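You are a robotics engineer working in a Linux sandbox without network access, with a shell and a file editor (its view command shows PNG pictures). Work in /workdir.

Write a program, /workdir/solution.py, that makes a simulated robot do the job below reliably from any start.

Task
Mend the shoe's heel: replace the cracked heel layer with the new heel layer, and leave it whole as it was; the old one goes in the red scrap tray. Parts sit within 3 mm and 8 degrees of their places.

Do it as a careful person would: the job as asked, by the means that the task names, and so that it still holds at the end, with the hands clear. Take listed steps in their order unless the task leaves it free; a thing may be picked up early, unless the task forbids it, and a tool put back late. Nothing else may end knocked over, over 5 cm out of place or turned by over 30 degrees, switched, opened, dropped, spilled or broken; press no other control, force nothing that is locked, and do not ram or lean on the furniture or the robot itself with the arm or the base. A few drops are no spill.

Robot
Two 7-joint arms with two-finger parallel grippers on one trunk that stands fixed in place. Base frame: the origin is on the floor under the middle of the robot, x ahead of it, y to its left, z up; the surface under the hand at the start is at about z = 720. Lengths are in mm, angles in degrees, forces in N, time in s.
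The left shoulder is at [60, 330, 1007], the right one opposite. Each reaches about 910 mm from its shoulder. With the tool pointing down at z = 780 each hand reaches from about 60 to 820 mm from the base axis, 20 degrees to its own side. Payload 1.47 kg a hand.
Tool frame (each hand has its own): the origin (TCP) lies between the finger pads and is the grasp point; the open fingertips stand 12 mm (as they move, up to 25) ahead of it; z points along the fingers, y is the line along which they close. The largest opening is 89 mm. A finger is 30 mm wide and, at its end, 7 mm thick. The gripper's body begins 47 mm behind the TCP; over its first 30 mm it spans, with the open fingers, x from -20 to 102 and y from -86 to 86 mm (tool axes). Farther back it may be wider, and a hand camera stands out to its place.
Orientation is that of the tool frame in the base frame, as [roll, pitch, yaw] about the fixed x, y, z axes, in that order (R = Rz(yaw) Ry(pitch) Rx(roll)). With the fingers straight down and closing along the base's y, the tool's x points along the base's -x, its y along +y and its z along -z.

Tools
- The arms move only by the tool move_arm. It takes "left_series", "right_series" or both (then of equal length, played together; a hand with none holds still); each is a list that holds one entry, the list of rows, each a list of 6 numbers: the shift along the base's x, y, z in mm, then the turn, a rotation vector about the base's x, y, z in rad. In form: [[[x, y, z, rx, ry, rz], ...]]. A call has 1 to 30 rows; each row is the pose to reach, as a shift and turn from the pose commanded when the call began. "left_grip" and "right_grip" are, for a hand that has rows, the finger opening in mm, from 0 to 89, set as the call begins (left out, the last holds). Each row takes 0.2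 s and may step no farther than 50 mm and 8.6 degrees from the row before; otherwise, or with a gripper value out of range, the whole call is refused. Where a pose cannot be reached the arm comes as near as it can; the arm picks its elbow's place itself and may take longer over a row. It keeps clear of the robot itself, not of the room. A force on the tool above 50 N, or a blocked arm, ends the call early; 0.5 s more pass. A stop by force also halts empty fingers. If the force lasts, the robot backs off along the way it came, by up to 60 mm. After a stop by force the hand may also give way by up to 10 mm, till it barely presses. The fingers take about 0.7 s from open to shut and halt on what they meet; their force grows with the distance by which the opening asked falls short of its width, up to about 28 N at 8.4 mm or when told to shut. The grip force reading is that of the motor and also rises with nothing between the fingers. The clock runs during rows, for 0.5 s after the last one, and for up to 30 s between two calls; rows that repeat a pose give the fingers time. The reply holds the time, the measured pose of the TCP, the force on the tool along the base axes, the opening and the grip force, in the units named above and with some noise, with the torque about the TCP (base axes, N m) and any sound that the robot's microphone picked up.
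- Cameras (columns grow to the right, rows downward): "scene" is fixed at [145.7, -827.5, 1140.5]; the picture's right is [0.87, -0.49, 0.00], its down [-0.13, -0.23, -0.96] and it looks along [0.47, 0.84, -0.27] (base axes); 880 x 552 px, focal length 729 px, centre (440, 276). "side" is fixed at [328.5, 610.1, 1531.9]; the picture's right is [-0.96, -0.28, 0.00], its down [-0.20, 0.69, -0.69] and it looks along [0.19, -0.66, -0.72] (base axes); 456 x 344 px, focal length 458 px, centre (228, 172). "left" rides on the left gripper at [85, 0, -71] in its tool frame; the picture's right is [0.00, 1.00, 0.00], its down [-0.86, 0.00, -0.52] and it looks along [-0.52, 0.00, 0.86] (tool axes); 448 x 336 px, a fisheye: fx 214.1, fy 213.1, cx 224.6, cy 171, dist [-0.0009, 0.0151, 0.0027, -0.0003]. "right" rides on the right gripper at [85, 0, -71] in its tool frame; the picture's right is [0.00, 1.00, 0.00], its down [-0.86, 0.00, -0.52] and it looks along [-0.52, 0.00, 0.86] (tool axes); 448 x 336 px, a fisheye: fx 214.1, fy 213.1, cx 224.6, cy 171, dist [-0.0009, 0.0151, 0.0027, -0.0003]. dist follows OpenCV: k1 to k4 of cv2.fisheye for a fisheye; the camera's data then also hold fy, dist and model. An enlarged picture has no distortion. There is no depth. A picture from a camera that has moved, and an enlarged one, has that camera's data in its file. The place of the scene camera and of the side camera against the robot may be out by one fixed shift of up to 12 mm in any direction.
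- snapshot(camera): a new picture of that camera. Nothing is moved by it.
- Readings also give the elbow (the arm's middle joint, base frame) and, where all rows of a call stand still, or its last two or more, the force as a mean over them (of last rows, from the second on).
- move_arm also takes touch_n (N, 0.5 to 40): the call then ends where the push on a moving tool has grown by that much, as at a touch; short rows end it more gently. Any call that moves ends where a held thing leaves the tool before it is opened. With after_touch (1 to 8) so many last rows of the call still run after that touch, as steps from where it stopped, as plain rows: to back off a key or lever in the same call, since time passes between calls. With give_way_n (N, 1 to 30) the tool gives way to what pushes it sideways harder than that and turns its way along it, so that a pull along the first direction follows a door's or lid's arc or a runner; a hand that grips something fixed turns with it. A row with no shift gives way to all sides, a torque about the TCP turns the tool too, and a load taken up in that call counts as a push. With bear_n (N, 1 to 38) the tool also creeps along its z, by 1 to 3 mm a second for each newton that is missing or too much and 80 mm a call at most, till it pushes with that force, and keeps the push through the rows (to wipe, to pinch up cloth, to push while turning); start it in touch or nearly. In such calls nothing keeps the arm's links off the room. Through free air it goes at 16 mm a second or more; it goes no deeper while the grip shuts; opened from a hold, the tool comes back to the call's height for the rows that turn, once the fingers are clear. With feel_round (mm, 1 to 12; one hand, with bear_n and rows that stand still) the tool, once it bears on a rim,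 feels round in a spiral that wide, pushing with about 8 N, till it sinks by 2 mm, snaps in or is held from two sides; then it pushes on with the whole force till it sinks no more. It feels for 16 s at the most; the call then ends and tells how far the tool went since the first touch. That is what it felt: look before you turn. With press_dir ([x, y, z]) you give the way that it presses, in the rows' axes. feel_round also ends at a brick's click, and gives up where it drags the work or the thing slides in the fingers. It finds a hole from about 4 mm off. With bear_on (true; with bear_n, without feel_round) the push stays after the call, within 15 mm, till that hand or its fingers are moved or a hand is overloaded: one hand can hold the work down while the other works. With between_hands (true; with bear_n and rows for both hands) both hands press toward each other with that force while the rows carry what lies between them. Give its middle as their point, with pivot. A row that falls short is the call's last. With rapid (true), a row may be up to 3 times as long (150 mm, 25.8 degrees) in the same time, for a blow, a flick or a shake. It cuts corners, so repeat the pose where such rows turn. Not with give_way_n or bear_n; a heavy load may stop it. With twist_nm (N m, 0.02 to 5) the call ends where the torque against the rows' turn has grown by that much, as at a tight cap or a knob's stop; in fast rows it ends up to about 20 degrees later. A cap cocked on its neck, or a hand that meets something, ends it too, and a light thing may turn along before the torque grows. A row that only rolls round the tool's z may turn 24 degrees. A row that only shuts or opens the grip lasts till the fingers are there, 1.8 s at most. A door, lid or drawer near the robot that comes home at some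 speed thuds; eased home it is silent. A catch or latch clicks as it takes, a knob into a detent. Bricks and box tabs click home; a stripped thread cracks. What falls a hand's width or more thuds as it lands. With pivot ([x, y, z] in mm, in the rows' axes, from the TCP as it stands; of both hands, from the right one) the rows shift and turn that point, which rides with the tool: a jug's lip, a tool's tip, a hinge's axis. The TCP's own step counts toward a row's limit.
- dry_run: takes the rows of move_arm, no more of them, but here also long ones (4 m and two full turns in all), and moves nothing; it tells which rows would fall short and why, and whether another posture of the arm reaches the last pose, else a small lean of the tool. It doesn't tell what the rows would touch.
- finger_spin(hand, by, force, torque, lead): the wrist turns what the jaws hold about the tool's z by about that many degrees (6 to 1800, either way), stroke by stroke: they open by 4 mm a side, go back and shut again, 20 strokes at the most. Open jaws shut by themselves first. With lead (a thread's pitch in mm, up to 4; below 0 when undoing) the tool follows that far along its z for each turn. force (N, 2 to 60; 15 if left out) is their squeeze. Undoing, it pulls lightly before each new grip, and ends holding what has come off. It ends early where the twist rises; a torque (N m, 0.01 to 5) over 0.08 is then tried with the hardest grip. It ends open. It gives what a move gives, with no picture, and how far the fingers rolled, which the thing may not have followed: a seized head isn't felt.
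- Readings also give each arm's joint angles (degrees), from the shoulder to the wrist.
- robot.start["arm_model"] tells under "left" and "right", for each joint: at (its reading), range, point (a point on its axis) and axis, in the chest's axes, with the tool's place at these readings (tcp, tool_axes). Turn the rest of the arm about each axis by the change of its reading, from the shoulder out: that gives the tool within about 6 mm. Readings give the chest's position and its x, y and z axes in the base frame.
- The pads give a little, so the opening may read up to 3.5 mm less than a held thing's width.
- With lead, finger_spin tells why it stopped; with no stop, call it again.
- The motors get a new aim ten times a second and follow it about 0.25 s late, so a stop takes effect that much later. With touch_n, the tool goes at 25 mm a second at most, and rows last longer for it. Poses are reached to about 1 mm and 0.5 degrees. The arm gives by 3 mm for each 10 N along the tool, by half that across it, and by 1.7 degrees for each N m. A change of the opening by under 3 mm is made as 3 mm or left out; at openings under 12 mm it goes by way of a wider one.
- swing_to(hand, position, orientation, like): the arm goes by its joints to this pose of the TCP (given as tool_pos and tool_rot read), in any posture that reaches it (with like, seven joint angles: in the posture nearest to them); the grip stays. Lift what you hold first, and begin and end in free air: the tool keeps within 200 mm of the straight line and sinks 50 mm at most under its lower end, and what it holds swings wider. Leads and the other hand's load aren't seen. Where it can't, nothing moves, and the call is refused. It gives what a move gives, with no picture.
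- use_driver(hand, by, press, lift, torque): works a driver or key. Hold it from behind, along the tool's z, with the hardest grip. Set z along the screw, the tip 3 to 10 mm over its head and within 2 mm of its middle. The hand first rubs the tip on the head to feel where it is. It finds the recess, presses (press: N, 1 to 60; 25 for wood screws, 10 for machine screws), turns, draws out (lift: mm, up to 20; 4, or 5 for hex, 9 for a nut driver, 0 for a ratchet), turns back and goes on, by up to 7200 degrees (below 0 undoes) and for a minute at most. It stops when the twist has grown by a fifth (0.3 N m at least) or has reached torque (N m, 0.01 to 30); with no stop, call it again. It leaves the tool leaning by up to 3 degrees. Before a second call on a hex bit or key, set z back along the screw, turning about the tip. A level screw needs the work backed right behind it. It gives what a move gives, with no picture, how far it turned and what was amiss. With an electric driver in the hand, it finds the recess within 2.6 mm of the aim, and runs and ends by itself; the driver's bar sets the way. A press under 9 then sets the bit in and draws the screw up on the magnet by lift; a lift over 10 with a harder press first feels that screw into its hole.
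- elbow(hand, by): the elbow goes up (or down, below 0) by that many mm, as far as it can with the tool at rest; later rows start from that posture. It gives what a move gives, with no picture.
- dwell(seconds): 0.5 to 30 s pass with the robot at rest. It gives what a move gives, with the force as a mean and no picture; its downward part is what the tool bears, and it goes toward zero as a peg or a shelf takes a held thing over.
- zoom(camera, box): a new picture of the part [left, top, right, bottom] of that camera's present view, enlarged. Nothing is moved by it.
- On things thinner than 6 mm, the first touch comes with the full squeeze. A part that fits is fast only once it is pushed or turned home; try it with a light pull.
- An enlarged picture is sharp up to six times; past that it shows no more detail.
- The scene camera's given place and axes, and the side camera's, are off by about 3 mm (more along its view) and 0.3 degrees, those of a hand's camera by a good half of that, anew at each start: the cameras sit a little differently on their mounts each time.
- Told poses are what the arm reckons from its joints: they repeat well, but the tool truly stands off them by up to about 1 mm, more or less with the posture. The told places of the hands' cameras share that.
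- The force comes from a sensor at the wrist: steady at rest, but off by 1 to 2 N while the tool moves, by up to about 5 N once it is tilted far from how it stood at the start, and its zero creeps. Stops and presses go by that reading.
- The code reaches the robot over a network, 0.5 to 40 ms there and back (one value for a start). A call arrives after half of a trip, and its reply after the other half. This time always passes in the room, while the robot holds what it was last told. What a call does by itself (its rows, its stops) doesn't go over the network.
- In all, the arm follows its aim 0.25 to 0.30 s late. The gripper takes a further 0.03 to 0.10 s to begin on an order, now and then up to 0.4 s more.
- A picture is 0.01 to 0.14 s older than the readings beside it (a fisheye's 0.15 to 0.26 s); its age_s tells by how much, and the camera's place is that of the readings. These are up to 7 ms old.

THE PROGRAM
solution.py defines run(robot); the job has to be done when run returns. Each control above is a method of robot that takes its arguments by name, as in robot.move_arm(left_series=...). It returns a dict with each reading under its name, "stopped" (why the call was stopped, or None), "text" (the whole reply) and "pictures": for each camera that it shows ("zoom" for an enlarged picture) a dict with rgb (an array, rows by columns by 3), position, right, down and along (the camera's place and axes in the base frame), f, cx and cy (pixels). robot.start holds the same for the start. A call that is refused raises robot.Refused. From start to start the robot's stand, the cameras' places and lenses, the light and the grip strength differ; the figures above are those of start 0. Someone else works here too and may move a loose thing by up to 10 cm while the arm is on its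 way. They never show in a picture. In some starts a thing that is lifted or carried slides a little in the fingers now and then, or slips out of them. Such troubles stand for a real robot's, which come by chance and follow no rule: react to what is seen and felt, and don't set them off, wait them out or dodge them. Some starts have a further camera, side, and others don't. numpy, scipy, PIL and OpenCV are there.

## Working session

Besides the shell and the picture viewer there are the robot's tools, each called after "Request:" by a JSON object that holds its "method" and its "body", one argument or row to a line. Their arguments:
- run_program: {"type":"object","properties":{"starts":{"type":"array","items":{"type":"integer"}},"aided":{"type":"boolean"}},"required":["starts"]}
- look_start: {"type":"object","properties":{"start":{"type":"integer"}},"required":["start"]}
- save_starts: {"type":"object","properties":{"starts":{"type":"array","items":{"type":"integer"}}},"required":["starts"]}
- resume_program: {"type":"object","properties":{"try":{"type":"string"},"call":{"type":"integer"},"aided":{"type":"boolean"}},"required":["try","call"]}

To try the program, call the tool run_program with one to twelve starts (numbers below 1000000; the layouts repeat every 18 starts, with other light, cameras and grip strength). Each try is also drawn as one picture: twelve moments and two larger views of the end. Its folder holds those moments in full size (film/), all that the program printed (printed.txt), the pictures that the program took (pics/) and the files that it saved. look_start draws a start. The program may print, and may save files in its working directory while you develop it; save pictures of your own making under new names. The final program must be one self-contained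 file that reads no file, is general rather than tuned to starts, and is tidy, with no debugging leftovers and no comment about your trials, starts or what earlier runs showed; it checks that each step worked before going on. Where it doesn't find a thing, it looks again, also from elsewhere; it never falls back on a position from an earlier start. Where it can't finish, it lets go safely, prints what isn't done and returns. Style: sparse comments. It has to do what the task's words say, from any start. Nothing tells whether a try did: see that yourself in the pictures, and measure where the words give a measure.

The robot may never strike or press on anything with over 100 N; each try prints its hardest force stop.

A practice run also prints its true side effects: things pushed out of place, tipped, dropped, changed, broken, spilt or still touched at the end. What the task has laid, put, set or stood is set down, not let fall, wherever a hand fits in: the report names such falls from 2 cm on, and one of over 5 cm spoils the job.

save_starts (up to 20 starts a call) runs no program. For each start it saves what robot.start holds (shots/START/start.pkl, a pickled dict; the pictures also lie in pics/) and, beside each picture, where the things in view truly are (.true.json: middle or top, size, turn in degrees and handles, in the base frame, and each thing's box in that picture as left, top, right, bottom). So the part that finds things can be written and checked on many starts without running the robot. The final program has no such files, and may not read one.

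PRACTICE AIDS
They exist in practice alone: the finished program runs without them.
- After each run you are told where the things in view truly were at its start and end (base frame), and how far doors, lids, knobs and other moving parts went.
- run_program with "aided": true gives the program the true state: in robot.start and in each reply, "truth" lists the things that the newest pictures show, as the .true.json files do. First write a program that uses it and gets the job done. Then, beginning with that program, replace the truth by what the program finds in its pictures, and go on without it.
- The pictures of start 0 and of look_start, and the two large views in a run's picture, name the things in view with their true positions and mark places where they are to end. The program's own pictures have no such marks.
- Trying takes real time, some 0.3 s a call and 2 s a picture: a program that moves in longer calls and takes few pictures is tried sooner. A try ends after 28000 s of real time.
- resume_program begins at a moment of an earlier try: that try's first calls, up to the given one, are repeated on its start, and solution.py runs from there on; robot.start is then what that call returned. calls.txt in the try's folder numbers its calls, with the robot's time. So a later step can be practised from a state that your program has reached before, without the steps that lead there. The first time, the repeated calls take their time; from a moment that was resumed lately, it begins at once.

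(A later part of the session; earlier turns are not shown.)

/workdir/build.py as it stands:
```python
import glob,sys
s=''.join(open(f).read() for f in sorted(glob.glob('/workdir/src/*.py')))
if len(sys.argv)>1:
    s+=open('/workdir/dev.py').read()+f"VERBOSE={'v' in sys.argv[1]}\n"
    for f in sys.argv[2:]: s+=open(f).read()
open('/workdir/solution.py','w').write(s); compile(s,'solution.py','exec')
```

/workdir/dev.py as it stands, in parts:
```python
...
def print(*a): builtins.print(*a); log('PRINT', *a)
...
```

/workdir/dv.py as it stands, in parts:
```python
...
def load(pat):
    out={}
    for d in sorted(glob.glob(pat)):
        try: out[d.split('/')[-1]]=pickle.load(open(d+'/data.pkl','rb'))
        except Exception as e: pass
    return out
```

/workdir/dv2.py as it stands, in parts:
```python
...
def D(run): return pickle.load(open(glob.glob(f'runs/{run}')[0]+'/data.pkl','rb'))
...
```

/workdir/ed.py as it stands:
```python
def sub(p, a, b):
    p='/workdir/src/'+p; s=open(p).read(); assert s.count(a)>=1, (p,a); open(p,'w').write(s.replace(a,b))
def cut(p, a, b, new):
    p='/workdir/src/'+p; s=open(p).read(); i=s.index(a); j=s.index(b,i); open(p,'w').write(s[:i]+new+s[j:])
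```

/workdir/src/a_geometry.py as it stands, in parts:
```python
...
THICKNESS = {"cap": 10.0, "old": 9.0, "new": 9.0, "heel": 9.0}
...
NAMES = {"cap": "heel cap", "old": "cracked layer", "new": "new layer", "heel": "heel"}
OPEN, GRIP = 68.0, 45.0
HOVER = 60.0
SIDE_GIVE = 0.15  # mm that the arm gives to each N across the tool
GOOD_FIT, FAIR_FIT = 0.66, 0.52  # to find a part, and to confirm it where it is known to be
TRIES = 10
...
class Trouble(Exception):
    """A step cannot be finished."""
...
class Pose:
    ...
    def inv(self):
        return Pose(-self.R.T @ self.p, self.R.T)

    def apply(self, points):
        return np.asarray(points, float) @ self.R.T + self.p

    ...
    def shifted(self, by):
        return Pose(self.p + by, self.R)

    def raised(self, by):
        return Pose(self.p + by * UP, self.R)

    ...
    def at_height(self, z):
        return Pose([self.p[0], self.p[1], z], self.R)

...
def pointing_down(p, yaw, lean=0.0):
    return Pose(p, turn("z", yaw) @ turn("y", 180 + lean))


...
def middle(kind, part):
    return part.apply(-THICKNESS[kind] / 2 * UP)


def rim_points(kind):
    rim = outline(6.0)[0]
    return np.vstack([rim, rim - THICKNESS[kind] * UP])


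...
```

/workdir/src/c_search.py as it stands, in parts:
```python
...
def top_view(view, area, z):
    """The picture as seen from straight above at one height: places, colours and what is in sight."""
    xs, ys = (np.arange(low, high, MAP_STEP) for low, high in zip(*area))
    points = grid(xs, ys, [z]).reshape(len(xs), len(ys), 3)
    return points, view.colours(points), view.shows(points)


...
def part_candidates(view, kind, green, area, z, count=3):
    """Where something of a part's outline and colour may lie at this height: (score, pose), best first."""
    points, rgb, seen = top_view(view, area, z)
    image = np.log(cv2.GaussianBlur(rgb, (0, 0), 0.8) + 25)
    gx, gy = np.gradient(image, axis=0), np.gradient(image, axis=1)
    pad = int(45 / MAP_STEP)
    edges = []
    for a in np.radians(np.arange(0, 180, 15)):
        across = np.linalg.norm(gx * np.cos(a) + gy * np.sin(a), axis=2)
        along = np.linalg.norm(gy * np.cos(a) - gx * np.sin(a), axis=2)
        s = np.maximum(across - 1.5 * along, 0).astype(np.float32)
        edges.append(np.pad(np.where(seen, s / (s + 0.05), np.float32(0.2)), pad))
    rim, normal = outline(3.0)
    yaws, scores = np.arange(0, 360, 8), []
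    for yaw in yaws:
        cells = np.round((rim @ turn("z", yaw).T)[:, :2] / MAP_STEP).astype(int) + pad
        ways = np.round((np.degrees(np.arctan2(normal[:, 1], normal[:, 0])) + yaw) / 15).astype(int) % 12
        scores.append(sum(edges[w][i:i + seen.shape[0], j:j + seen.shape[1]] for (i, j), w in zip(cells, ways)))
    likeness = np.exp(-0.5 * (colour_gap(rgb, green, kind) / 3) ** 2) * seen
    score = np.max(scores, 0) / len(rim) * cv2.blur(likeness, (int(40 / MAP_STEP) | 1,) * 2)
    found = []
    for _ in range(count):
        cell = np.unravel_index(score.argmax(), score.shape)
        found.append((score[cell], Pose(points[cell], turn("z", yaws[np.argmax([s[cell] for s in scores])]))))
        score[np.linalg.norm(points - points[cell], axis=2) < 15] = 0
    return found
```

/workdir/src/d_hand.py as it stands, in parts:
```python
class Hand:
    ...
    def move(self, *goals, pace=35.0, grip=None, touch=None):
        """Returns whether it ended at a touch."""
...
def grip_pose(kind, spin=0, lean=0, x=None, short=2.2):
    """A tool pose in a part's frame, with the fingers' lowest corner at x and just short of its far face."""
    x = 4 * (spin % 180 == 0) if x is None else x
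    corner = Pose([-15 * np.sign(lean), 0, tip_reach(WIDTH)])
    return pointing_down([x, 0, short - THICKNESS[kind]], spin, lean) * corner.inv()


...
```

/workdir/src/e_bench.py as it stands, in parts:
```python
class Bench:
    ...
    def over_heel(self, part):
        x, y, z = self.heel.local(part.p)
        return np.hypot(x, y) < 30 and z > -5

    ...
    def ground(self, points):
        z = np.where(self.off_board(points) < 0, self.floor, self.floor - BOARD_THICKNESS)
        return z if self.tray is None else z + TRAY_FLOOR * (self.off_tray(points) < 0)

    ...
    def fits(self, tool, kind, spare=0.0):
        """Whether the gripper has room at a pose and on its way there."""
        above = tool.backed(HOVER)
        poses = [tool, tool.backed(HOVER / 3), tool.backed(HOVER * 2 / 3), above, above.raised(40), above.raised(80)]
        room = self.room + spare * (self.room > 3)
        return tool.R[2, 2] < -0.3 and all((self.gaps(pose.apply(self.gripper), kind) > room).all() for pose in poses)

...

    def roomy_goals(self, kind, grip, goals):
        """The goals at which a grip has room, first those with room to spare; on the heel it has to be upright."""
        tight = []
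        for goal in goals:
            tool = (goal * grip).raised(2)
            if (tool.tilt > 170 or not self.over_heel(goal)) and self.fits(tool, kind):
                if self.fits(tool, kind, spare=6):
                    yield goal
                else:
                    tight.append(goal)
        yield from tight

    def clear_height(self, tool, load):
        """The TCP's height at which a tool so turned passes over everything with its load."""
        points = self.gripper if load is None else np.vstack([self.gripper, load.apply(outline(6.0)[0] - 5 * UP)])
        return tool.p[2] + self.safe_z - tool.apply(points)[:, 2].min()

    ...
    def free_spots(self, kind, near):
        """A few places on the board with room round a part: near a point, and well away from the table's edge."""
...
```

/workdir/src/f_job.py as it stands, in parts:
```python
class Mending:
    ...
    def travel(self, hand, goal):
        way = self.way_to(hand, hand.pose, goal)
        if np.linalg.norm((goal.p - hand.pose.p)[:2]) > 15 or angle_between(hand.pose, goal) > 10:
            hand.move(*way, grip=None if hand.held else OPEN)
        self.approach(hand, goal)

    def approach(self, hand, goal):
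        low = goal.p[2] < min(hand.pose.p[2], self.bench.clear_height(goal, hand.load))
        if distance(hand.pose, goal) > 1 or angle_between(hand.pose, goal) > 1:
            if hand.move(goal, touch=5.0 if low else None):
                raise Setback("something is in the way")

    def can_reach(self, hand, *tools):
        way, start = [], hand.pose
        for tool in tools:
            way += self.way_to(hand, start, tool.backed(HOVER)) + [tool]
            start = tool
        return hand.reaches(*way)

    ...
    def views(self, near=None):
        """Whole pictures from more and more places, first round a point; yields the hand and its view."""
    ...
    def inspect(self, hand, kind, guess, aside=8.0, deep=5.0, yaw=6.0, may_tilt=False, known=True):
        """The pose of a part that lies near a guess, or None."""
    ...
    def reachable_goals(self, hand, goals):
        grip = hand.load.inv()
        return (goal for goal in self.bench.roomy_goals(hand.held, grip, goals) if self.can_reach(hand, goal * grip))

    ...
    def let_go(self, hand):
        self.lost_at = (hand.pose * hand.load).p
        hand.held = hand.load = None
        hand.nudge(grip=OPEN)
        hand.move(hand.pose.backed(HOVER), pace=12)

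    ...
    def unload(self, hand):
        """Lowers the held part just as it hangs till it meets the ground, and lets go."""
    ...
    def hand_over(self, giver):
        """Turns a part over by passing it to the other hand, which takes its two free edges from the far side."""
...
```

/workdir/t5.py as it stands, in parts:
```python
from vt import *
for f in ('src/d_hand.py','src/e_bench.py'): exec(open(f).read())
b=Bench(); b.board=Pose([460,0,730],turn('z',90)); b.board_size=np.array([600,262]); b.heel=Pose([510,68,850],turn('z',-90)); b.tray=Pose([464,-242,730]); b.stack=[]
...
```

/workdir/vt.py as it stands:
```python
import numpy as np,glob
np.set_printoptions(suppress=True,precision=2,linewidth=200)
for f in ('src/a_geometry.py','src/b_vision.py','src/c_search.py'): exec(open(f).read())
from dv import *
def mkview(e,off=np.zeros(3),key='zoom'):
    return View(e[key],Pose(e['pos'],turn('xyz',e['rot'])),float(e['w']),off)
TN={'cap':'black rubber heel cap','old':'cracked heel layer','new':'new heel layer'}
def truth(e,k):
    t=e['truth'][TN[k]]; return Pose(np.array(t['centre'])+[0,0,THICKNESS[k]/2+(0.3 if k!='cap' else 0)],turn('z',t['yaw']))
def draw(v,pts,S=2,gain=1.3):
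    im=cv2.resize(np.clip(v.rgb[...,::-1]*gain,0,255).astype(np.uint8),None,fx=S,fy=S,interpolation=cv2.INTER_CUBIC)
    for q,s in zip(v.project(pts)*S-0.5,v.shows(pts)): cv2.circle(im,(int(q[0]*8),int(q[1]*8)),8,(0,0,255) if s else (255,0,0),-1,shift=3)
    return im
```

```bash
cd /workdir && cat src/f_job.py
```

```text
class Mending:
    def __init__(self, robot):
        self.hands = [Hand(robot, "left"), Hand(robot, "right")]
        self.bench = Bench()
        self.hand = self.hands[0]
        self.lost_at = None
        self.cap_touch = None
        self.failed_grips = []

    # Moving about

    def use(self, hand):
        for other in self.hands:
            if other is not hand:
                self.rest(other)
        self.hand = hand
        return hand

    def hand_for(self, point):
        return self.use(self.hands[0 if point[1] > -40 else 1])

    def rest(self, hand):
        pose = pointing_down([380, 340 * hand.sign, self.bench.safe_z + 170], -90)
        if distance(hand.pose, pose) > 20:
            self.travel(hand, pose)

    def way_to(self, hand, start, goal):
        z = max(self.bench.clear_height(pose, hand.load) for pose in (start, goal))
        way = [start.at_height(z)] if start.p[2] < z else []
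        if hand.held:
            way += [Pose([x, y, z], start.R) for x, y, _ in self.bench.detour(start, goal)]
        return way + [goal.at_height(max(z, goal.p[2]))]

    def travel(self, hand, goal):
        way = self.way_to(hand, hand.pose, goal)
        if np.linalg.norm((goal.p - hand.pose.p)[:2]) > 15 or angle_between(hand.pose, goal) > 10:
            hand.move(*way, grip=None if hand.held else OPEN)
        self.approach(hand, goal)

    def approach(self, hand, goal):
        low = goal.p[2] < min(hand.pose.p[2], self.bench.clear_height(goal, hand.load))
        if distance(hand.pose, goal) > 1 or angle_between(hand.pose, goal) > 1:
            if hand.move(goal, touch=5.0 if low else None):
                raise Setback("something is in the way")

    def can_reach(self, hand, *tools):
        way, start = [], hand.pose
        for tool in tools:
            way += self.way_to(hand, start, tool.backed(HOVER)) + [tool]
            start = tool
        return hand.reaches(*way)

    # Looking

    def views(self, near=None):
        """Whole pictures from more and more places, first round a point; yields the hand and its view."""
        bench = self.bench
        if near is None:
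            for hand in self.hands:
                yield hand, hand.look()
        centre = np.mean(WORKSPACE, 0) if bench.board is None else bench.board.p[:2]
        points = ([] if near is None else [near[:2]]) + [centre + [0, y] for y in (170, -170, 0)]
        for shifts in (((-60, 0), (0, -40), (100, 0)), ((-130, -60), (40, 70), (140, -70))):
            for point in points:
                for shift in shifts:
                    pose = pointing_down([*(point + shift), bench.safe_z + 100], -90)
                    hand = self.hand_for(pose.p)
                    if hand.reaches(*self.way_to(hand, hand.pose, pose)):
                        self.travel(hand, pose)
                        yield hand, hand.look()

    def calibrate(self, hand):
        """Finds where the hand's camera truly sits, from its own fingers against a plain ground."""
        found = []
        for x, y in ((-30, 280), (-60, 350), (-10, 240), (-70, 300), (-40, 400), (-90, 200)):
            place = self.bench.board.p + [x, 150 + y * hand.sign, 0]
            self.travel(hand, pointing_down(place, -90).at_height(self.bench.safe_z + 25))
            offset = camera_offset(hand.look(hand.pose.apply(grid([-22, 22], [-48, 48], [-20, 28]))))
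            if offset is not None:
                like = [other for other in found if np.linalg.norm(other - offset) < 0.8]
                found = like + [offset] if like else found + [offset]
                if like:
                    break
        if not found:
            raise Trouble(f"the {hand.side} camera does not show its fingers clearly")
        hand.offset = np.median(found, 0)

    def inspect(self, hand, kind, guess, aside=8.0, deep=5.0, yaw=6.0, may_tilt=False, known=True):
        """The pose of a part that lies near a guess, or None."""
        view = hand.look(surroundings(guess, aside))
        if view is None:
            return None
        pose, agreement = fit_part(view, kind, guess, aside, deep, yaw)
        if may_tilt:
            for start, bounds in ((pose, (2, 2, 2, 4, 4)), (guess, (min(aside, 8), max(deep, 8), 8, 30, 30))):
                if agreement < 0.85:
                    tilted, better = fit_part(view, kind, start, *bounds)
                    if better > agreement + 0.06:
                        pose, agreement = tilted, better
        colour = face_colour(view, facing(kind, pose, view.position))
        gaps = {k: colour_gap(colour, self.bench.green, k) for k in COLOURS}
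        confirms = known and distance(pose, guess) < 2.5 and angle_between(pose, guess) < 3
        if agreement < (FAIR_FIT if confirms else GOOD_FIT) or gaps[kind] > min(3.5, min(gaps.values()) + 1):
            return None
        return self.bench.settled(kind, true_frame(view, kind, pose), view.position)

    def search(self, kind, levels, near=None, may_tilt=False):
        """Looks from place after place for a part that lies on one of these levels (area, height)."""
        bench = self.bench
        others = [middle(k, pose) for k, pose in bench.loose.items() if k != kind]
        if bench.heel is not None and kind != bench.top_kind:
            others.append(middle(bench.top_kind, bench.top))
        for hand, view in self.views(near):
            found = [c for area, z in levels for c in part_candidates(view, kind, bench.green, area, z + THICKNESS[kind])]
            for score, guess in sorted(found, key=lambda c: -c[0])[:4]:
                pose = self.inspect(hand, kind, guess, 8, 22, 8, may_tilt, known=False) if score > 0.3 else None
                if pose is not None and all(np.linalg.norm(middle(kind, pose) - other) > 6 for other in others):
                    return pose
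        raise Trouble(f"the {NAMES[kind]} was not found")

    def find_heel(self):
        bench = self.bench
        z = bench.floor + HEEL_HEIGHT
        level = bench.area(70), z + bench.stack_height - THICKNESS[bench.top_kind]
        near = None if bench.heel is None else bench.heel.p
        bench.heel = self.search(bench.top_kind, [level], near).levelled().at_height(z)

    def measure_heel(self, hand):
        """Takes the heel's place anew from the face on top of it."""
        bench = self.bench
        top = self.inspect(hand, bench.top_kind, bench.top, aside=10 if self.cap_touch else 14)
        if top is None or (self.cap_touch and abs(top.p[2] - bench.top.p[2]) > 4):
            return False
        if self.cap_touch:
            ray = top.p - (hand.pose * hand.mount).p
            top = top.shifted(ray / ray[2] * (bench.top.p[2] - top.p[2]))
        bench.heel = top.levelled().raised(-bench.stack_height)
        return True

    def hover_over_heel(self, hand):
        for _ in range(4):
            self.travel(hand, (self.bench.top * grip_pose("cap")).raised(HOVER))
            if self.measure_heel(hand):
                return
            self.find_heel()
            self.use(hand)
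        raise Trouble("the heel cannot be made out")

    def find_tray(self):
        bench = self.bench
        for _, view in self.views(None if bench.tray is None else bench.tray.p):
            tray = find_tray(view, bench.area(150), bench.floor)
            if tray is not None:
                bench.tray = tray
                return
        raise Trouble("the scrap tray was not found")

    def locate(self, kind):
        bench = self.bench
        if kind in bench.stack:
            return bench.top
        if kind not in bench.loose:
            bench.loose[kind] = self.search(kind, bench.landing_levels(), self.lost_at, may_tilt=True)
        return bench.loose[kind]

    def see_again(self, hand, kind):
        bench = self.bench
        if kind in bench.stack:
            if not self.measure_heel(hand):
                raise Setback("the heel is not where it was")
            return bench.top
        known = bench.loose.pop(kind)
        part = self.inspect(hand, kind, known, aside=10, deep=8, may_tilt=True)
        if part is None:
            self.lost_at = known.p
            raise Setback("it is not where it was")
        bench.loose[kind] = part
        return part

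    def measure_load(self, hand):
        """Finds how the part sits in the fingers."""
        guess = hand.pose * hand.load
        across = hand.holds_by_sides()
        squeeze = [1, min(hand.opening / WIDTH, 1), 1] if across else [min(hand.opening / LENGTH, 1), 1, 1]
        for aside, deep, swing in ((4, 3, 5), (12, 8, 30), (28, 22, 30)):
            view = hand.look(surroundings(guess, aside))
            view.load = None
            tilts = (swing, 2) if across else (2, swing)
            pose, agreement = fit_part(view, hand.held, guess, aside, deep, 3, *tilts, squeeze)
            if agreement > GOOD_FIT and abs(hand.pose.local(pose.p)[1]) < 3:
                hand.load = hand.pose.inv() * pose
                return True
        return False

    def green_share(self, hand, goal):
        """From above a goal: the share of the ground in sight there that is bare board."""
        tool = pointing_down(goal.p, hand.heading(goal * hand.load.inv()))
        self.travel(hand, tool.at_height(self.bench.clear_height(tool, hand.load)))
        view = hand.look()
        ground = goal.at_height(self.bench.floor).apply(face_points(3, 0) * 1.25)
        seen = view.shows(ground)
        return is_green(view.colours(ground[seen] if seen.any() else ground)).mean()

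    def touch_cap(self, hand):
        """Brings the shut fingertips down on the cap's middle; returns the height of its face."""
        tool = self.bench.top * pointing_down([1, 0, tip_reach(0)], 0)
        hand.nudge(grip=0)
        self.approach(hand, tool.raised(14))
        if not hand.move(tool.raised(-10), pace=1.5, touch=2.5):
            raise Setback("the fingers did not meet the cap")
        return hand.pose.p[2] - tip_reach(0)

    # Choosing

    def choose_grip(self, kind, part, goals):
        """A hand and a grip for a part, and whether they serve at one of its goals or only to lay it down better."""
        bench = self.bench
        hands = self.hands if np.mean([pose.p[1] for pose in [part] + goals[:1]]) > -20 else self.hands[::-1]
        grips = bench.grips(kind, part)
        grips.sort(key=lambda grip: sum(angle_between(grip, other) < 1 for other in self.failed_grips) // 2)
        within_reach = lru_cache(None)(lambda hand, grip: self.can_reach(self.use(hand), part * grip))
        for stage in (goals, bench.resting_poses(kind, part.p), [part]):
            for hand, grip in product(hands, grips):
                roomy = bench.roomy_goals(kind, grip, stage)
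                if any(within_reach(hand, grip) and self.can_reach(self.use(hand), part * grip, goal * grip)
                       for goal in islice(roomy, 8)):
                    return hand, grip, stage is goals
        raise Trouble(f"the {NAMES[kind]} lies where no hand can take it")

    def reachable_goals(self, hand, goals):
        grip = hand.load.inv()
        return (goal for goal in self.bench.roomy_goals(hand.held, grip, goals) if self.can_reach(hand, goal * grip))

    # Handling

    def reach_for(self, hand, kind, grip):
        """Brings the open fingers round the part; returns its pose as seen from there."""
        bench = self.bench
        if kind in bench.stack:
            self.hover_over_heel(hand)
        else:
            self.travel(hand, (bench.loose[kind] * grip).backed(HOVER))
            self.see_again(hand, kind)
        for _ in range(3):
            part = self.locate(kind)
            tool = part * grip
            if not bench.fits(tool.raised(1), kind):
                raise Setback("the fingers have no room there")
            self.approach(hand, tool.backed(22))
            if hand.move(tool, pace=4, touch=4.0):
                if distance(hand.pose, tool) > 4:
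                    raise Setback("the fingers met something")
                hand.nudge(-1.5 * tool.R[:, 2])
            seen = self.see_again(hand, kind)
            if distance(seen, part) < 3.5 and angle_between(seen, part) < 8:
                return seen
            hand.move(hand.pose.backed(22), pace=8)
        raise Setback("it does not stay in one place")

    def close_on(self, hand, kind, part):
        hand.nudge(grip=GRIP)
        if not hand.grips():
            hand.nudge(grip=OPEN)
            raise Setback("the fingers missed it")
        hand.held, hand.load = kind, hand.pose.inv() * part
        hand.load.p[1] = 0.0

    def pick_up(self, hand, kind, grip):
        bench = self.bench
        part = self.reach_for(hand, kind, grip)
        hand.nudge()
        at_rest = hand.force
        self.close_on(hand, kind, part)
        bench.loose.pop(kind, None)
        if kind in bench.stack:
            bench.stack.remove(kind)
        if bench.over_heel(part):
            self.ease_off(hand, at_rest)
        else:
            hand.move(hand.pose.raised(3).backed(HOVER), pace=8)

    def ease_off(self, hand, at_rest):
        """Pulls a part straight up off the pegs, giving way sideways so that the shoe stays put."""
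        start = hand.pose
        hand.bear(at_rest, 1.5, lambda force, gained: gained > (3 if force > -3 else 8))
        if hand.force[2] - at_rest[2] < -4 or hand.pose.p[2] < start.p[2] + 2:
            hand.move(hand.pose.at_height(start.p[2]), pace=2)
            self.let_go(hand)
            raise Setback("it did not come off")
        hand.move(hand.pose.at_height(start.p[2] + 22), pace=8)

    def let_go(self, hand):
        self.lost_at = (hand.pose * hand.load).p
        hand.held = hand.load = None
        hand.nudge(grip=OPEN)
        hand.move(hand.pose.backed(HOVER), pace=12)

    def set_down(self, hand, goal):
        kind = hand.held
        self.travel(hand, (goal * hand.load.inv()).backed(HOVER))
        self.measure_load(hand)
        tool = goal * hand.load.inv()
        self.approach(hand, tool.raised(10))
        if not hand.move(tool.raised(-8), pace=2, touch=3.0) or hand.pose.p[2] > tool.p[2] + 6:
            raise Setback("it did not come to rest on the ground")
        self.let_go(hand)
        self.bench.loose[kind] = goal
        self.see_again(hand, kind)

    def set_aside(self, hand):
        """Lays the held part on a bare place of the board, right side up."""
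        if hand.held == "cap" and hand.load.R[2, 2] > 0:
            hand = self.hand_over(hand)
        taken = []
        for goal in self.reachable_goals(hand, self.bench.resting_poses(hand.held, hand.pose.p)):
            if all(distance(goal, other) > 40 for other in taken):
                if self.green_share(hand, goal) > 0.96:
                    return self.set_down(hand, goal)
                taken.append(goal)
        self.unload(hand)

    def unload(self, hand):
        """Lowers the held part just as it hangs till it meets the ground, and lets go."""
        bench, part = self.bench, hand.pose * hand.load
        spots = bench.free_spots(hand.held, part.p) if bench.heel else []
        tools = (hand.pose.shifted(spot - part.p) for spot in spots)
        tool = next((t for t in tools if self.can_reach(hand, t)), hand.pose.at_height(bench.floor))
        self.travel(hand, tool.at_height(bench.clear_height(tool, hand.load)))
        hand.move(tool, pace=3, touch=3.0)
        self.let_go(hand)

    def hand_over(self, giver):
        """Turns a part over by passing it to the other hand, which takes its two free edges from the far side."""
        taker, kind = self.hands[1 - self.hands.index(giver)], giver.held
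        self.use(giver)
        grips = [grip_pose(kind, spin) for spin in ((90, 270) if giver.holds_by_sides() else (0, 180))]
        for part, grip in product(self.bench.meeting_poses(taker.sign), grips):
            if self.can_reach(giver, part * giver.load.inv()) and self.can_reach(taker, part * grip):
                break
        else:
            raise Setback("the hands cannot meet")
        self.travel(giver, part * giver.load.inv())
        self.measure_load(giver)
        part = giver.pose * giver.load
        self.travel(taker, (part * grip).backed(HOVER))
        part = self.inspect(taker, kind, part, aside=5) or part
        taker.move((part * grip).backed(22))
        if taker.move(part * grip, pace=4, touch=4.0):
            raise Setback("the fingers met something")
        self.close_on(taker, kind, part)
        self.hand = taker
        self.let_go(giver)
        self.use(taker)
        self.measure_load(taker)
        return taker

    def scrap(self, hand):
        bench = self.bench
        goal = next(self.reachable_goals(hand, bench.tray_poses(hand.held)), None)
        if goal is None or self.green_share(hand, goal) > 0.1:
            raise Setback("the tray is not where it was")
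        self.set_down(hand, goal)

    def fit_on(self, hand):
        """Lowers the held part over the pegs; where it stands on their tips, it tries again close by."""
        bench, kind = self.bench, hand.held
        if not self.measure_load(hand):
            raise Setback("its seat in the fingers is unclear")
        self.travel(hand, (bench.top * hand.load.inv()).raised(HOVER + 25) * Pose([-14, 0, 0]))
        if not self.measure_heel(hand):
            self.set_aside(hand)
            self.hover_over_heel(hand)
            raise Setback("the heel was not where it had been")
        seat, pegs = bench.seat_poses(kind)[0], PEG_LENGTH - bench.stack_height
        self.approach(hand, (seat * hand.load.inv()).raised(pegs + 12))
        for x, y in SEAT_TRIES:
            if not self.measure_load(hand) or (seat * hand.load.inv()).tilt < 168:
                raise Setback("it has shifted in the fingers")
            tool = seat * Pose([x, y, 0]) * hand.load.inv()
            hand.move(tool.raised(pegs + 5), pace=4)
            at_rest = hand.force
            if not hand.move(tool.raised(-5), pace=1.5, touch=3.0):
                raise Setback("the heel is not under it")
            hand.bear(at_rest, -1.2, lambda force, gained: force > 7 or gained < -pegs - 4)
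            if hand.pose.p[2] - tool.p[2] < 3.2:
                break
            hand.move(hand.pose.at_height(tool.p[2] + pegs + 6), pace=4)
        else:
            raise Setback("it does not go over the pegs")
        self.let_go(hand)
        bench.stack.append(kind)
        if not self.measure_heel(hand):
            bench.stack.pop()
            raise Setback("it does not sit on the heel")

    def press_cap(self, hand):
        self.touch_cap(hand)
        hand.nudge([0, 0, 3])
        hand.sounds.clear()
        hand.bear(hand.force, -1.5, lambda force, _: force > (18 if hand.heard("snap") else 40))
        hand.nudge([0, 0, 6])
        proud = self.touch_cap(hand) - self.cap_touch
        hand.move(hand.pose.raised(30))
        hand.nudge(grip=OPEN)
        if proud > (1.5 if hand.heard("snap") else 0.6):
            raise Setback("it did not snap home")

    def transfer(self, kind, goals, put):
        """Moves a part once; returns whether that was to its goal."""
        part = self.locate(kind)
        hand, grip, direct = self.choose_grip(kind, part, goals(kind))
        self.failed_grips.append(grip)
        self.pick_up(hand, kind, grip)
        self.failed_grips.clear()
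        (put if direct else self.set_aside)(hand)
        return direct

    def recover(self):
        hand = self.hand
        self.lost_at = hand.pose.p
        try:
            for each in sorted(self.hands, key=lambda h: bool(h.held)):
                each.move(each.pose.backed(30), pace=10)
            if hand.held:
                self.measure_load(hand)
                self.set_aside(hand)
        except Setback:
            self.lost_at = hand.pose.p

    # The job: each step returns whether it is done, and is called again if not

    def survey(self):
        bench = self.bench
        board = next(filter(None, (find_board(view) for _, view in self.views())), None)
        if board is None:
            raise Trouble("the work board was not found")
        bench.board, bench.board_size, bench.green = board
        self.find_heel()
        self.find_tray()
        bench.riser = bench.loose["new"] = self.search("new", [(bench.area(70), bench.floor + 5)])
        for hand in self.hands[::-1]:
            self.calibrate(self.use(hand))
        hand = self.hand_for(bench.heel.p)
        self.hover_over_heel(hand)
        self.cap_touch = self.touch_cap(hand)
        bench.heel = bench.heel.at_height(self.cap_touch - bench.stack_height)
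        bench.floor = bench.heel.p[2] - HEEL_HEIGHT
        hand.move(hand.pose.raised(30))
        hand.nudge(grip=OPEN)
        return True

    def remove_cap(self):
        return self.transfer("cap", lambda kind: self.bench.resting_poses(kind, self.bench.heel.p), self.set_aside)

    def scrap_old(self):
        self.find_tray()
        if not self.transfer("old", self.bench.tray_poses, self.scrap):
            return False
        self.find_tray()
        return self.bench.in_tray("old", self.locate("old"))

    def fit_new(self):
        return self.transfer("new", self.bench.seat_poses, self.fit_on)

    def fit_cap(self):
        seated = self.transfer("cap", self.bench.seat_poses, self.fit_on)
        if seated:
            self.press_cap(self.hand)
        return seated

    def persist(self, step):
        for _ in range(TRIES):
            try:
                if self.hand.held:
                    self.unload(self.hand)
                if step():
                    return
            except Setback as why:
                print(f"Setback: {why}.")
                self.recover()
        raise Trouble("the step kept going wrong")

    def withdraw(self):
        """Lets go safely and takes both hands clear."""
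        for hand in [self.hand] + self.hands:
            try:
                if hand.held:
                    self.unload(hand)
                self.rest(hand)
            except Setback as why:
                print(f"The {hand.side} hand may not be clear: {why}.")


def run(robot):
    job = Mending(robot)
    steps = [("find the shoe, the tray and the new layer", job.survey),
             ("take the cap off", job.remove_cap),
             ("put the cracked layer in the scrap tray", job.scrap_old),
             ("fit the new layer", job.fit_new),
             ("press the cap home", job.fit_cap)]
    try:
        while steps:
            job.persist(steps[0][1])
            steps.pop(0)
        print("The heel is mended.")
    except Trouble as why:
        print(f"Stopped: {why}. Not done: " + "; ".join(name for name, _ in steps) + ".")
    job.withdraw()
```

```bash
cd /workdir && cat dev.py x_drop.py x_flip.py; cat dv2.py | head -40; ls runs | tail -20
```

```text
# ---- development harness (never part of the final file) ----
import pickle, builtins, time as _time, traceback
np.set_printoptions(suppress=True, precision=1, linewidth=200)
_log = open('log.txt', 'w'); _T = {}; _data = []; _state = {}
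def log(*a): builtins.print(*a, file=_log, flush=True)
def print(*a): builtins.print(*a); log('PRINT', *a)
_TN = {'cap': 'black rubber heel cap', 'old': 'cracked heel layer', 'new': 'new heel layer', 'heel': 'brown shoe on its stand'}
class Spy:
    def __init__(s, r): s.r = r; s.start = r.start; s.Refused = r.Refused; s.n = 0; s.t = 0; s.upd(r.start)
    def upd(s, rep):
        for t in rep.get('truth', []): _T[t['name']] = t
    def __getattr__(s, k):
        def f(**kw):
            rep = getattr(s.r, k)(**kw); s.n += 1; s.upd(rep); s.t = rep.get('time', s.t)
            if k == 'dry_run' and 'short' in rep['text']: log('   dry', rep['text'][:150])
            if k == 'move_arm':
                side = 'left' if 'left_series' in kw else 'right'
                h = [l for l in rep['text'].split('\n') if l.startswith('heard')]
                if VERBOSE or h or rep['stopped']:
                    log(f'   #{s.n} t{s.t} {side[0]}', np.array(rep[side + '_tool_pos']), 'F', np.array(rep[side + '_ft_force']), 'w', rep[side + '_grip_width'], rep[side + '_grip_force'], h, (rep['stopped'] or '')[:75])
            return rep
        return f
def _truth(kind):
    t = _T.get(_TN[kind])
    if t is None: return None
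    if kind == 'heel':
        a = np.radians(t['yaw']); return np.array([t['centre'][0] - 87.6 * np.cos(a), t['centre'][1] - 87.6 * np.sin(a), 850]), t['yaw'], t['tilt']
    return np.array(t['centre']) + [0, 0, 5], t['yaw'], t['tilt']
_fit = fit_part
def fit_part(view, kind, guess, *a, **k):
    t0 = _time.process_time(); pose, ag = _fit(view, kind, guess, *a, **k); t = _truth(kind)
    g = _state['job'].bench.green
    col = face_colour(view, pose)
    log(f'  fit {kind} #{_state["spy"].n} ag {ag:.2f}', pose.p, f'yaw {pose.yaw:.1f} tilt {pose.tilt:.1f}', '' if t is None else f'ERR {pose.p - t[0]} {(pose.yaw - t[1] + 180) % 360 - 180:.1f} truetilt {t[2]}', 'gap', np.array([colour_gap(col, g, q) for q in COLOURS]), f'{_time.process_time() - t0:.1f}s')
    if not _data or _data[-1]['view']['picture'] is not view.picture:
        _data.append(dict(n=_state['spy'].n, kind=kind, guess=(guess.p, guess.R), args=a, fit=(pose.p, pose.R), ag=ag, truth=t, green=g, held=_state['job'].hand.held, side=_state['job'].hand.side, offset=_state['job'].hand.offset,
                          view=dict(picture=view.picture, tool=(view.tool.p, view.tool.R), opening=view.opening, position=view.position, load=None if view.load is None else (view.load.p, view.load.R))))
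    return pose, ag
_off = camera_offset
def camera_offset(view):
    o = _off(view); log('  offset', None if o is None else np.array2string(o, precision=2))
    _data.append(dict(n=_state['spy'].n, kind='fingers', side=_state['job'].hand.side, view=dict(picture=view.picture, tool=(view.tool.p, view.tool.R), opening=view.opening, position=view.position, load=None)))
    return o
_bear = Hand.bear
def _bear2(self, at_rest, step, done):
    fs = []
    def d(f, g): fs.append((round(float(f), 1), round(float(g), 1))); return done(f, g)
    try: return _bear(self, at_rest, step, d)
    finally: log('  bear', step, *[f'{f}/{g}' for f, g in fs], '->', self.pose.p, self.force - at_rest)
Hand.bear = _bear2
def _wrap(name):
    f = getattr(Mending, name)
    def g(self, *a, **k):
        _state['job'] = self
        log(name, f'#{_state["spy"].n} t{_state["spy"].t}', *[x.side if isinstance(x, Hand) else x if isinstance(x, str) else x.p if isinstance(x, Pose) else '' for x in a])
        r = f(self, *a, **k)
        if name == 'touch_cap': log('  touch z', round(r, 2))
        return r
    setattr(Mending, name, g)
for _n in ('survey', 'search', 'pick_up', 'set_down', 'set_aside', 'scrap', 'fit_on', 'press_cap', 'touch_cap', 'recover', 'ease_off', 'let_go', 'unload', 'choose_grip', 'hand_over'): _wrap(_n)
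_run = run
def run(robot):
    _state['spy'] = Spy(robot)
    try: _run(_state['spy'])
    except Exception: print(traceback.format_exc())
    finally:
        log('END', _state['spy'].n, _state['spy'].t); pickle.dump(_data, open('data.pkl', 'wb'))
_play = Hand.play; _inj = {}
def _play2(self, rows, grip=None, touch=None):
    if not _inj:
        rng = np.random.default_rng(int(abs(self.robot.start['pictures']['scene']['position'][0]) * 1000) + SALT)
        lifts = sorted(rng.choice(4, NDROPS, replace=False)); _inj.update(plan={int(k): rng.uniform(0.6, 5.0) for k in lifts}, lift=-1, step=-1, t=0); log('INJ plan', _inj['plan'])
    step = _state.get('stepno', -1)
    if self.held and step in _inj['plan'] and touch is None and len(rows) > 3:
        k = int(_inj['plan'][step] / 0.2)
        if k >= len(rows): _inj['plan'][step] -= 0.2 * len(rows)
        else:
            del _inj['plan'][step]; kind = self.held; k = max(k, 1)
            self.reply = self.robot.move_arm(**self.series(rows[:k]))
            d = np.array(rows[min(k + 3, len(rows) - 1)][:3]) - rows[k - 1][:3]
            self.reply = self.robot.move_arm(**self.series([[*(d * f), 0, 0, 0] for f in (.3, .6, 1, 1, 1, 1)]), **{self.side + '_grip': 64.0})
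            self.reply = self.robot.move_arm(**self.series([[0] * 6] * 3), **{self.side + '_grip': 45.0})
            self.look(); t = _T[_TN[kind]]; log('INJ dropped', kind, 'at', self.pose.p, '->', t['centre'], t['yaw'], t['tilt'])
            self.held = self.load = None
            raise Setback('injected drop')
    return _play(self, rows, grip, touch)
Hand.play = _play2
for _i, _n in enumerate(('remove_cap', 'scrap_old', 'fit_new', 'fit_cap')):
    def _mk(i, f):
        def g(self): _state['stepno'] = i; log('STEP', i); return f(self)
        return g
    setattr(Mending, _n, _mk(_i, getattr(Mending, _n)))
SALT, NDROPS = 0, 4
_rc = Mending.remove_cap
def _flip(self):
    b = self.bench; kind = 'cap'
    _tf = true_frame
    globals()['true_frame'] = lambda v, k, p: p
    b.loose[kind] = b.loose[kind] * turned_over(kind)
    self.transfer(kind, lambda k: b.resting_poses(k, b.loose[k].p), self.set_aside)
    globals()['true_frame'] = _tf
    self.see_again(self.hand, kind); log('CAP tilt', b.loose[kind].tilt, _T[_TN[kind]]['tilt'])
    self.persist(lambda: _rc(self))
    log('CAP tilt', b.loose[kind].tilt, _T[_TN[kind]]['tilt'])
    raise Trouble('test')
Mending.scrap_old = _flip
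from vt import *
import pickle
def D(run): return pickle.load(open(glob.glob(f'runs/{run}')[0]+'/data.pkl','rb'))
def V(e):
    v=e['view']; w=View(v['picture'],Pose(*v['tool']),v['opening'],np.zeros(3),None if v['load'] is None else Pose(*v['load'])); w.position=v['position']; return w
def show(e,pose=None,S=1):
    v=V(e); pose=Pose(*e['fit']) if pose is None else pose
    pts,_,_=part_edges(e['kind'],pose.local(v.position),4.0)
    im=draw(v,pose.apply(pts),S,1.5); cv2.putText(im,f"#{e['n']} {e['kind']} {e['ag']:.2f}",(3,14),0,0.5,(0,255,255),1); return im
if __name__=='__main__':
    import sys
    d=D(sys.argv[1]); ns=[int(a) for a in sys.argv[2:]]
    ims=[show(e) for e in d if e['n'] in ns and 'fit' in e]
    mont(ims,'m.png',min(4,len(ims)),400)
015_start2
015_start3
015_start4
015_start6
015_start9
016_start1
016_start14
016_start2
017_start0
018_start0
019_start0
020_start0
021_start0
022_start0
023_start20
023_start21
023_start22
023_start23
024_start0
025_start1
```

```bash
cd /workdir && grep -v "^  fit" runs/025_start1/log.txt | tail -60 | cut -c1-220
```

```text
survey #0 t0
search #1 t0 cap  
search #4 t0 new 
  offset [-3.27  1.43 -1.02]
  offset [-3.43  1.37 -1.18]
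  offset [ 2.84 -2.31 -0.8 ]
  offset [ 2.58 -2.17 -1.25]
touch_cap #20 t25.8 left
   #23 t32.0 l [510.3 116.2 894.1] F [ 0.2 -0.1  0.7] w 0.0 22.2 [] stopped in row 13 (left hand): the force on the tool changed by as much as 
  touch z 869.1
choose_grip #25 t35.0 cap [510.  117.2 869.1] 
pick_up #27 t35.0 left cap [ 4.   0.  14.6]
ease_off #34 t46.9 left 
   #38 t51.6 l [510.7 112.6 889.2] F [ 0.3 -0.1 -0.2] w 58.0 27.6 ['heard: pop'] 
  bear 1.5 0.2/0.0 0.3/0.0 -2.4/0.0 -4.7/0.0 -0.3/4.8 -> [510.7 112.6 889.2] [ 0.   0.1 -0.3]
set_aside #39 t53.2 left
set_down #42 t55.9 left [415.  185.  740.1]
   #46 t66.0 l [415.6 179.7 755.4] F [ 0.2 -0.1 -0.1] w 58.0 28.3 [] stopped in row 8 (left hand): the force on the tool changed by as much as w
let_go #46 t66.0 left
choose_grip #49 t69.3 cap [415.5 184.  730.1] 
pick_up #51 t69.3 left cap [  4.   -0.  -24.6]
set_aside #59 t82.6 left
hand_over #59 t82.6 left
let_go #71 t109.8 left
   dry right hand would fall short: row 23, 24, 25, 26, 27, 28 (row 23: joint 3, 5 at its end (1 is at the shoulder); short by 2.0 mm and 10.0 degrees; anoth
set_down #82 t130.9 right [ 375.  -103.   740.1]
   #86 t141.1 r [ 374.5 -103.1  754.2] F [-0.3 -0.2  0.5] w 54.0 23.2 [] stopped in row 9 (right hand): the force on the tool changed by as much as 
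let_go #86 t141.1 right
CAP tilt 180.0 180
choose_grip #90 t144.4 cap [ 375.4 -103.2  730.1] 
   dry left hand would fall short: row 23, 24, 25, 26, 27, 28 (row 23: joint 7 at its end (1 is at the shoulder); short by 6.0 mm and 103.0 degrees; another 
pick_up #95 t153.5 left cap [  0.   -0.  -24.6]
set_aside #104 t172.3 left
hand_over #104 t172.3 left
   dry right hand would fall short: row 24, 25 (row 24: the arm would meet the other arm; short by 30.0 mm and 0.0 degrees; no clear posture reaches the last
   dry right hand would fall short: row 17, 18, 19, 20, 21, 22, 23, 24, 25 (row 17: the arm would meet the other arm; short by 13.0 mm and 6.0 degrees; no cl
   dry right hand would fall short: row 14, 15, 16, 17, 18 (row 14: the arm would meet the other arm; short by 12.0 mm and 10.0 degrees; no clear posture rea
   dry right hand would fall short: row 9, 10, 11, 12, 13, 14 (row 9: the arm would meet the other arm; short by 24.0 mm and 8.0 degrees; no clear posture re
   dry left hand would fall short: row 22, 23 (row 22: joint 1, 7 at its end (1 is at the shoulder); short by 2.0 mm and 91.0 degrees; another posture of the
   dry left hand would fall short: row 22, 23 (row 22: joint 1, 7 at its end (1 is at the shoulder); short by 2.0 mm and 91.0 degrees; another posture of the
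   dry right hand would fall short: row 9, 10, 11, 12, 13, 14 (row 9: the arm would meet the other arm; short by 25.0 mm and 8.0 degrees; no clear posture re
   dry right hand would fall short: row 14, 15, 16, 17, 18 (row 14: the arm would meet the other arm; short by 12.0 mm and 10.0 degrees; no clear posture rea
let_go #129 t189.8 left
unload #133 t197.2 right
   #137 t208.1 r [421.9 175.6 903. ] F [-0.5 -1.1  1.5] w 55.6 28.1 [] stopped in row 6 (right hand): the force on the tool changed by as much as 
let_go #137 t208.1 right
   #139 t211.4 r [444.2 122.6 904.4] F [-3.1  2.   1.1] w 67.7 0.1 ['heard: thud, thud'] 
search #139 t211.4 cap  
PRINT Stopped: the heel cap was not found. Not done: put the cracked layer in the scrap tray; fit the new layer; press the cap home.
END 317 365.6
```

```bash
cd /workdir && grep -n "" runs/025_start1/log.txt | sed -n '/hand_over #104/,/search #139/p' | grep -v dry | cut -c1-220; python3 - <<'E'
from dv2 import *
d=D('025_start1')
for e in d:
    if 'fit' in e and 60<e['n']<135:
        t=Pose(*e['view']['tool']); f=Pose(*e['fit']); l=t.inv()*f
        print(e['n'],e['side'],e['held'],round(e['ag'],2),l.p.round(1),Rotation.from_matrix(l.R).as_euler('xyz',degrees=True).round(1), e['view']['opening'])
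E
```

```text
51:hand_over #104 t172.3 left
60:  fit cap #124 ag 0.87 [ 449.9   -0.5 1014.4] yaw 25.2 tilt 89.0 ERR [ 1.9 -5.5 -6.6] 0.2 truetilt 90 gap [0.6 2.7 6.2 6.8] 0.2s
61:  fit cap #126 ag 0.71 [ 448.1    1.8 1016.3] yaw 25.2 tilt 89.0 ERR [ 0.1 -3.2 -4.7] 0.2 truetilt 90 gap [1.6 3.6 6.3 6.5] 0.1s
62:let_go #129 t189.8 left
63:  fit cap #133 ag 0.93 [ 451.9   -0.  1016.1] yaw 24.1 tilt 90.9 ERR [ 4.9 -6.  -5.9] -0.9 truetilt 90 gap [2.4 4.5 7.  7. ] 0.2s
64:unload #133 t197.2 right
65:   #137 t208.1 r [421.9 175.6 903. ] F [-0.5 -1.1  1.5] w 55.6 28.1 [] stopped in row 6 (right hand): the force on the tool changed by as much as 
66:let_go #137 t208.1 right
67:   #139 t211.4 r [444.2 122.6 904.4] F [-3.1  2.   1.1] w 67.7 0.1 ['heard: thud, thud'] 
68:search #139 t211.4 cap  
65 left cap 0.88 [ 5.5 -0.3 24.8] [  0.4   0.3 180. ] 55.6
68 left cap 0.67 [ 1.  -1.7 75.6] [-179.9   -0.2  -90.1] 68.0
77 right cap 0.86 [-1.5 -2.1 15.4] [-178.1   -0.6  -90.5] 55.3
84 right cap 0.89 [ 0.1 -1.1 14.2] [-180.    -0.2  -90.1] 54.0
89 right None 0.94 [ 0.1 -1.7 74.2] [179.9  -0.1 -89.9] 68.4
90 right None 0.94 [ 0.1 -1.6 74.3] [179.9  -0.1 -89.9] 68.4
98 left None 0.94 [ 1.  -1.3 84.3] [-0.1  0.2 89.9] 68.0
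101 left None 0.87 [ 0.5  0.2 23.7] [ 0.1 -0.2 90.2] 68.0
124 left cap 0.87 [ 1.5 -0.3 25.4] [-0.7 -0.6 90.6] 54.0
126 left cap 0.71 [-4.1 -1.5 78.2] [179.7  -0.    0. ] 68.4
133 right cap 0.93 [-1.7  0.1 11.9] [-177.7    0.3    0.7] 55.6
```

```bash
cd /workdir && cp -r src bak/src_ctx3 && python3 - <<'E'
from ed import *
cut('e_bench.py','    def roomy_goals(','    def clear_height(','''    def roomy_goals(self, kind, grip, goals, drop=2.0):
        """The goals at which a grip has room, first those with room to spare; on the heel it has to be upright."""
        tight = []
        for goal in goals:
            tool = (goal * grip).raised(drop)
            if (tool.tilt > 170 or not self.over_heel(goal)) and self.fits(tool, kind):
                if self.fits(tool, kind, spare=6):
                    yield goal
                else:
                    tight.append(goal)
        yield from tight

''')
cut('f_job.py','    def reachable_goals(','    # Handling','''    def reachable_goals(self, hand, goals):
        grip = hand.load.inv()
        roomy = self.bench.roomy_goals(hand.held, grip, goals, MOST_DROP)
        return (goal for goal in roomy if self.can_reach(hand, goal * grip))

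''')
sub('a_geometry.py','HOVER = 60.0\n','HOVER = 60.0\nMOST_DROP = 7.0  # how far the fingertips may stand out below a part that is set down\n')
sub('f_job.py','''        self.approach(hand, tool.raised(10))
        if not hand.move(tool.raised(-8), pace=2, touch=3.0) or hand.pose.p[2] > tool.p[2] + 6:''','''        self.approach(hand, tool.raised(12))
        if not hand.move(tool.raised(-8), pace=2, touch=3.0) or hand.pose.p[2] > tool.p[2] + MOST_DROP + 1:''')
cut('f_job.py','    def unload(','    def hand_over(','''    def unload(self, hand):
        """Lowers the held part with the tool upright, however it sits there, and lets go once it is on the ground."""
        bench = self.bench
        for spot, heading in product(bench.free_spots(hand.held, hand.pose.p), (hand.heading(hand.pose), -90)):
            tool = pointing_down(spot, heading)
            tool = tool.shifted(spot - (tool * hand.load).p)
            if self.can_reach(hand, tool):
                self.travel(hand, tool.at_height(bench.clear_height(tool, hand.load)))
                hand.move(tool, pace=3, touch=3.0)
                if (hand.pose * hand.load).apply(rim_points(hand.held))[:, 2].min() < bench.floor + 20:
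                    return self.let_go(hand)
        hand.move(hand.pose.at_height(bench.floor), pace=3, touch=3.0)
        self.let_go(hand)

''')
sub('f_job.py','grips = [grip_pose(kind, spin) for spin in','grips = [grip_pose(kind, spin, short=3.0) for spin in')
cut('f_job.py','        for hand, view in self.views(near):\n            found = [c for','        raise Trouble(f"the {NAMES[kind]} was not found")','''
        def is_other(pose, within):
            return any(np.linalg.norm(middle(kind, pose) - other) < within for other in others)

        for hand, view in self.views(near):
            found = [candidate for area, z in levels for candidate in part_candidates(view, kind, bench.green, area, z)]
            guesses = [guess for score, guess in sorted(found, key=lambda c: -c[0]) if score > 0.3]
            for guess in [guess for guess in guesses if not is_other(guess, 5)][:4]:
                pose = self.inspect(hand, kind, guess, 8, 22, 8, may_tilt, known=False)
                if pose is not None and not is_other(pose, 6):
                    return pose
''')
sub('c_search.py','''    """Where something of a part's outline and colour may lie at this height: (score, pose), best first."""
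    points, rgb, seen = top_view(view, area, z)''','''    """Where something of a part's outline and colour may lie on this height: (score, pose), best first."""
    points, rgb, seen = top_view(view, area, z + THICKNESS[kind])''')
E
python3 build.py q x_flip.py
```

```text
(no output)
```

Request:
{"method": "run_program", "body": {
  "starts": [1,3,8],
  "aided": true
}}

```text
start 1: the program ran to its end; ended at 275 s after 170 calls; force stops 0; side effects: none; picture: runs/026_start1/film.png
truly, at the start (base frame, mm): new heel layer middle [490.0, 251.0, 741.0], turned -82.0 degrees; black rubber heel cap middle [510.0, 118.0, 864.0], turned -90.0 degrees; cracked heel layer middle [510.0, 118.0, 854.0], turned -90.0 degrees; heel scrap top [460.0, -190.0, 734.0], turned -90.0 degrees; brown shoe on its stand middle [510.0, 30.0, 797.0], turned -90.0 degrees; green work board middle [460.0, 50.0, 728.0], turned -90.0 degrees; red scrap tray middle [460.0, -190.0, 744.0], turned -90.0 degrees
truly, at the end (base frame, mm): new heel layer middle [490.0, 251.0, 741.0], turned -82.0 degrees; black rubber heel cap middle [416.0, 185.0, 735.0], turned -90.0 degrees; cracked heel layer middle [510.0, 118.0, 854.0], turned -90.0 degrees; heel scrap top [460.0, -190.0, 734.0], turned -90.0 degrees; red scrap tray middle [460.0, -190.0, 744.0], turned -90.0 degrees; cream brush cup middle [660.0, -320.0, 768.0], turned -90.0 degrees; brown shoe on its stand middle [510.0, 30.0, 797.0], turned -90.0 degrees; steel dish for used swabs middle [650.0, -450.0, 729.0], turned -2.0 degrees; green work board middle [460.0, 50.0, 728.0], turned -90.0 degrees
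Stopped: test. Not done: put the cracked layer in the scrap tray; fit the new layer; press the cap home.

start 3: the program ran to its end; ended at 278 s after 156 calls; force stops 0; side effects: none; picture: runs/026_start3/film.png
truly, at the start (base frame, mm): new heel layer middle [490.0, 201.0, 741.0], turned -82.0 degrees; black rubber heel cap middle [510.0, 68.0, 864.0], turned -90.0 degrees; cracked heel layer middle [510.0, 68.0, 854.0], turned -90.0 degrees; heel scrap top [460.0, -240.0, 734.0], turned -90.0 degrees; brown shoe on its stand middle [510.0, -20.0, 797.0], turned -90.0 degrees; red scrap tray middle [460.0, -240.0, 744.0], turned -90.0 degrees; green work board middle [460.0, 0.0, 728.0], turned -90.0 degrees
truly, at the end (base frame, mm): new heel layer middle [490.0, 201.0, 741.0], turned -82.0 degrees; black rubber heel cap middle [415.0, 136.0, 735.0], turned -90.0 degrees; cracked heel layer middle [510.0, 68.0, 854.0], turned -90.0 degrees; heel scrap top [460.0, -240.0, 734.0], turned -90.0 degrees; red scrap tray middle [460.0, -240.0, 744.0], turned -90.0 degrees; cream brush cup middle [660.0, -370.0, 768.0], turned -90.0 degrees; brown shoe on its stand middle [510.0, -20.0, 797.0], turned -90.0 degrees
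Stopped: test. Not done: put the cracked layer in the scrap tray; fit the new layer; press the cap home.

start 8: the program ran to its end; ended at 293 s after 160 calls; force stops 0; side effects: none; picture: runs/026_start8/film.png
truly, at the start (base frame, mm): new heel layer middle [440.0, 201.0, 741.0], turned -82.0 degrees; black rubber heel cap middle [460.0, 68.0, 864.0], turned -90.0 degrees; cracked heel layer middle [460.0, 68.0, 854.0], turned -90.0 degrees; heel scrap top [410.0, -240.0, 734.0], turned -90.0 degrees; brown shoe on its stand middle [460.0, -20.0, 797.0], turned -90.0 degrees; green work board middle [410.0, 0.0, 728.0], turned -90.0 degrees; red scrap tray middle [410.0, -240.0, 744.0], turned -90.0 degrees
truly, at the end (base frame, mm): new heel layer middle [440.0, 201.0, 741.0], turned -82.0 degrees; black rubber heel cap middle [363.0, 136.0, 735.0], turned -90.0 degrees; cracked heel layer middle [460.0, 68.0, 854.0], turned -90.0 degrees; heel scrap top [410.0, -240.0, 734.0], turned -90.0 degrees; red scrap tray middle [410.0, -240.0, 744.0], turned -90.0 degrees; cream brush cup middle [610.0, -370.0, 768.0], turned -90.0 degrees; brown shoe on its stand middle [460.0, -20.0, 797.0], turned -90.0 degrees; steel dish for used swabs middle [600.0, -500.0, 729.0], turned -2.0 degrees
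Stopped: test. Not done: put the cracked layer in the scrap tray; fit the new layer; press the cap home.
```

```bash
cd /workdir && grep -h "CAP tilt" runs/026*/log.txt; python3 build.py q
```

```text
CAP tilt 179.99999914622634 180
CAP tilt 0.0 0
CAP tilt 179.99999914622634 180
CAP tilt 0.0 0
CAP tilt 180.0 180
CAP tilt 0.0 0
```

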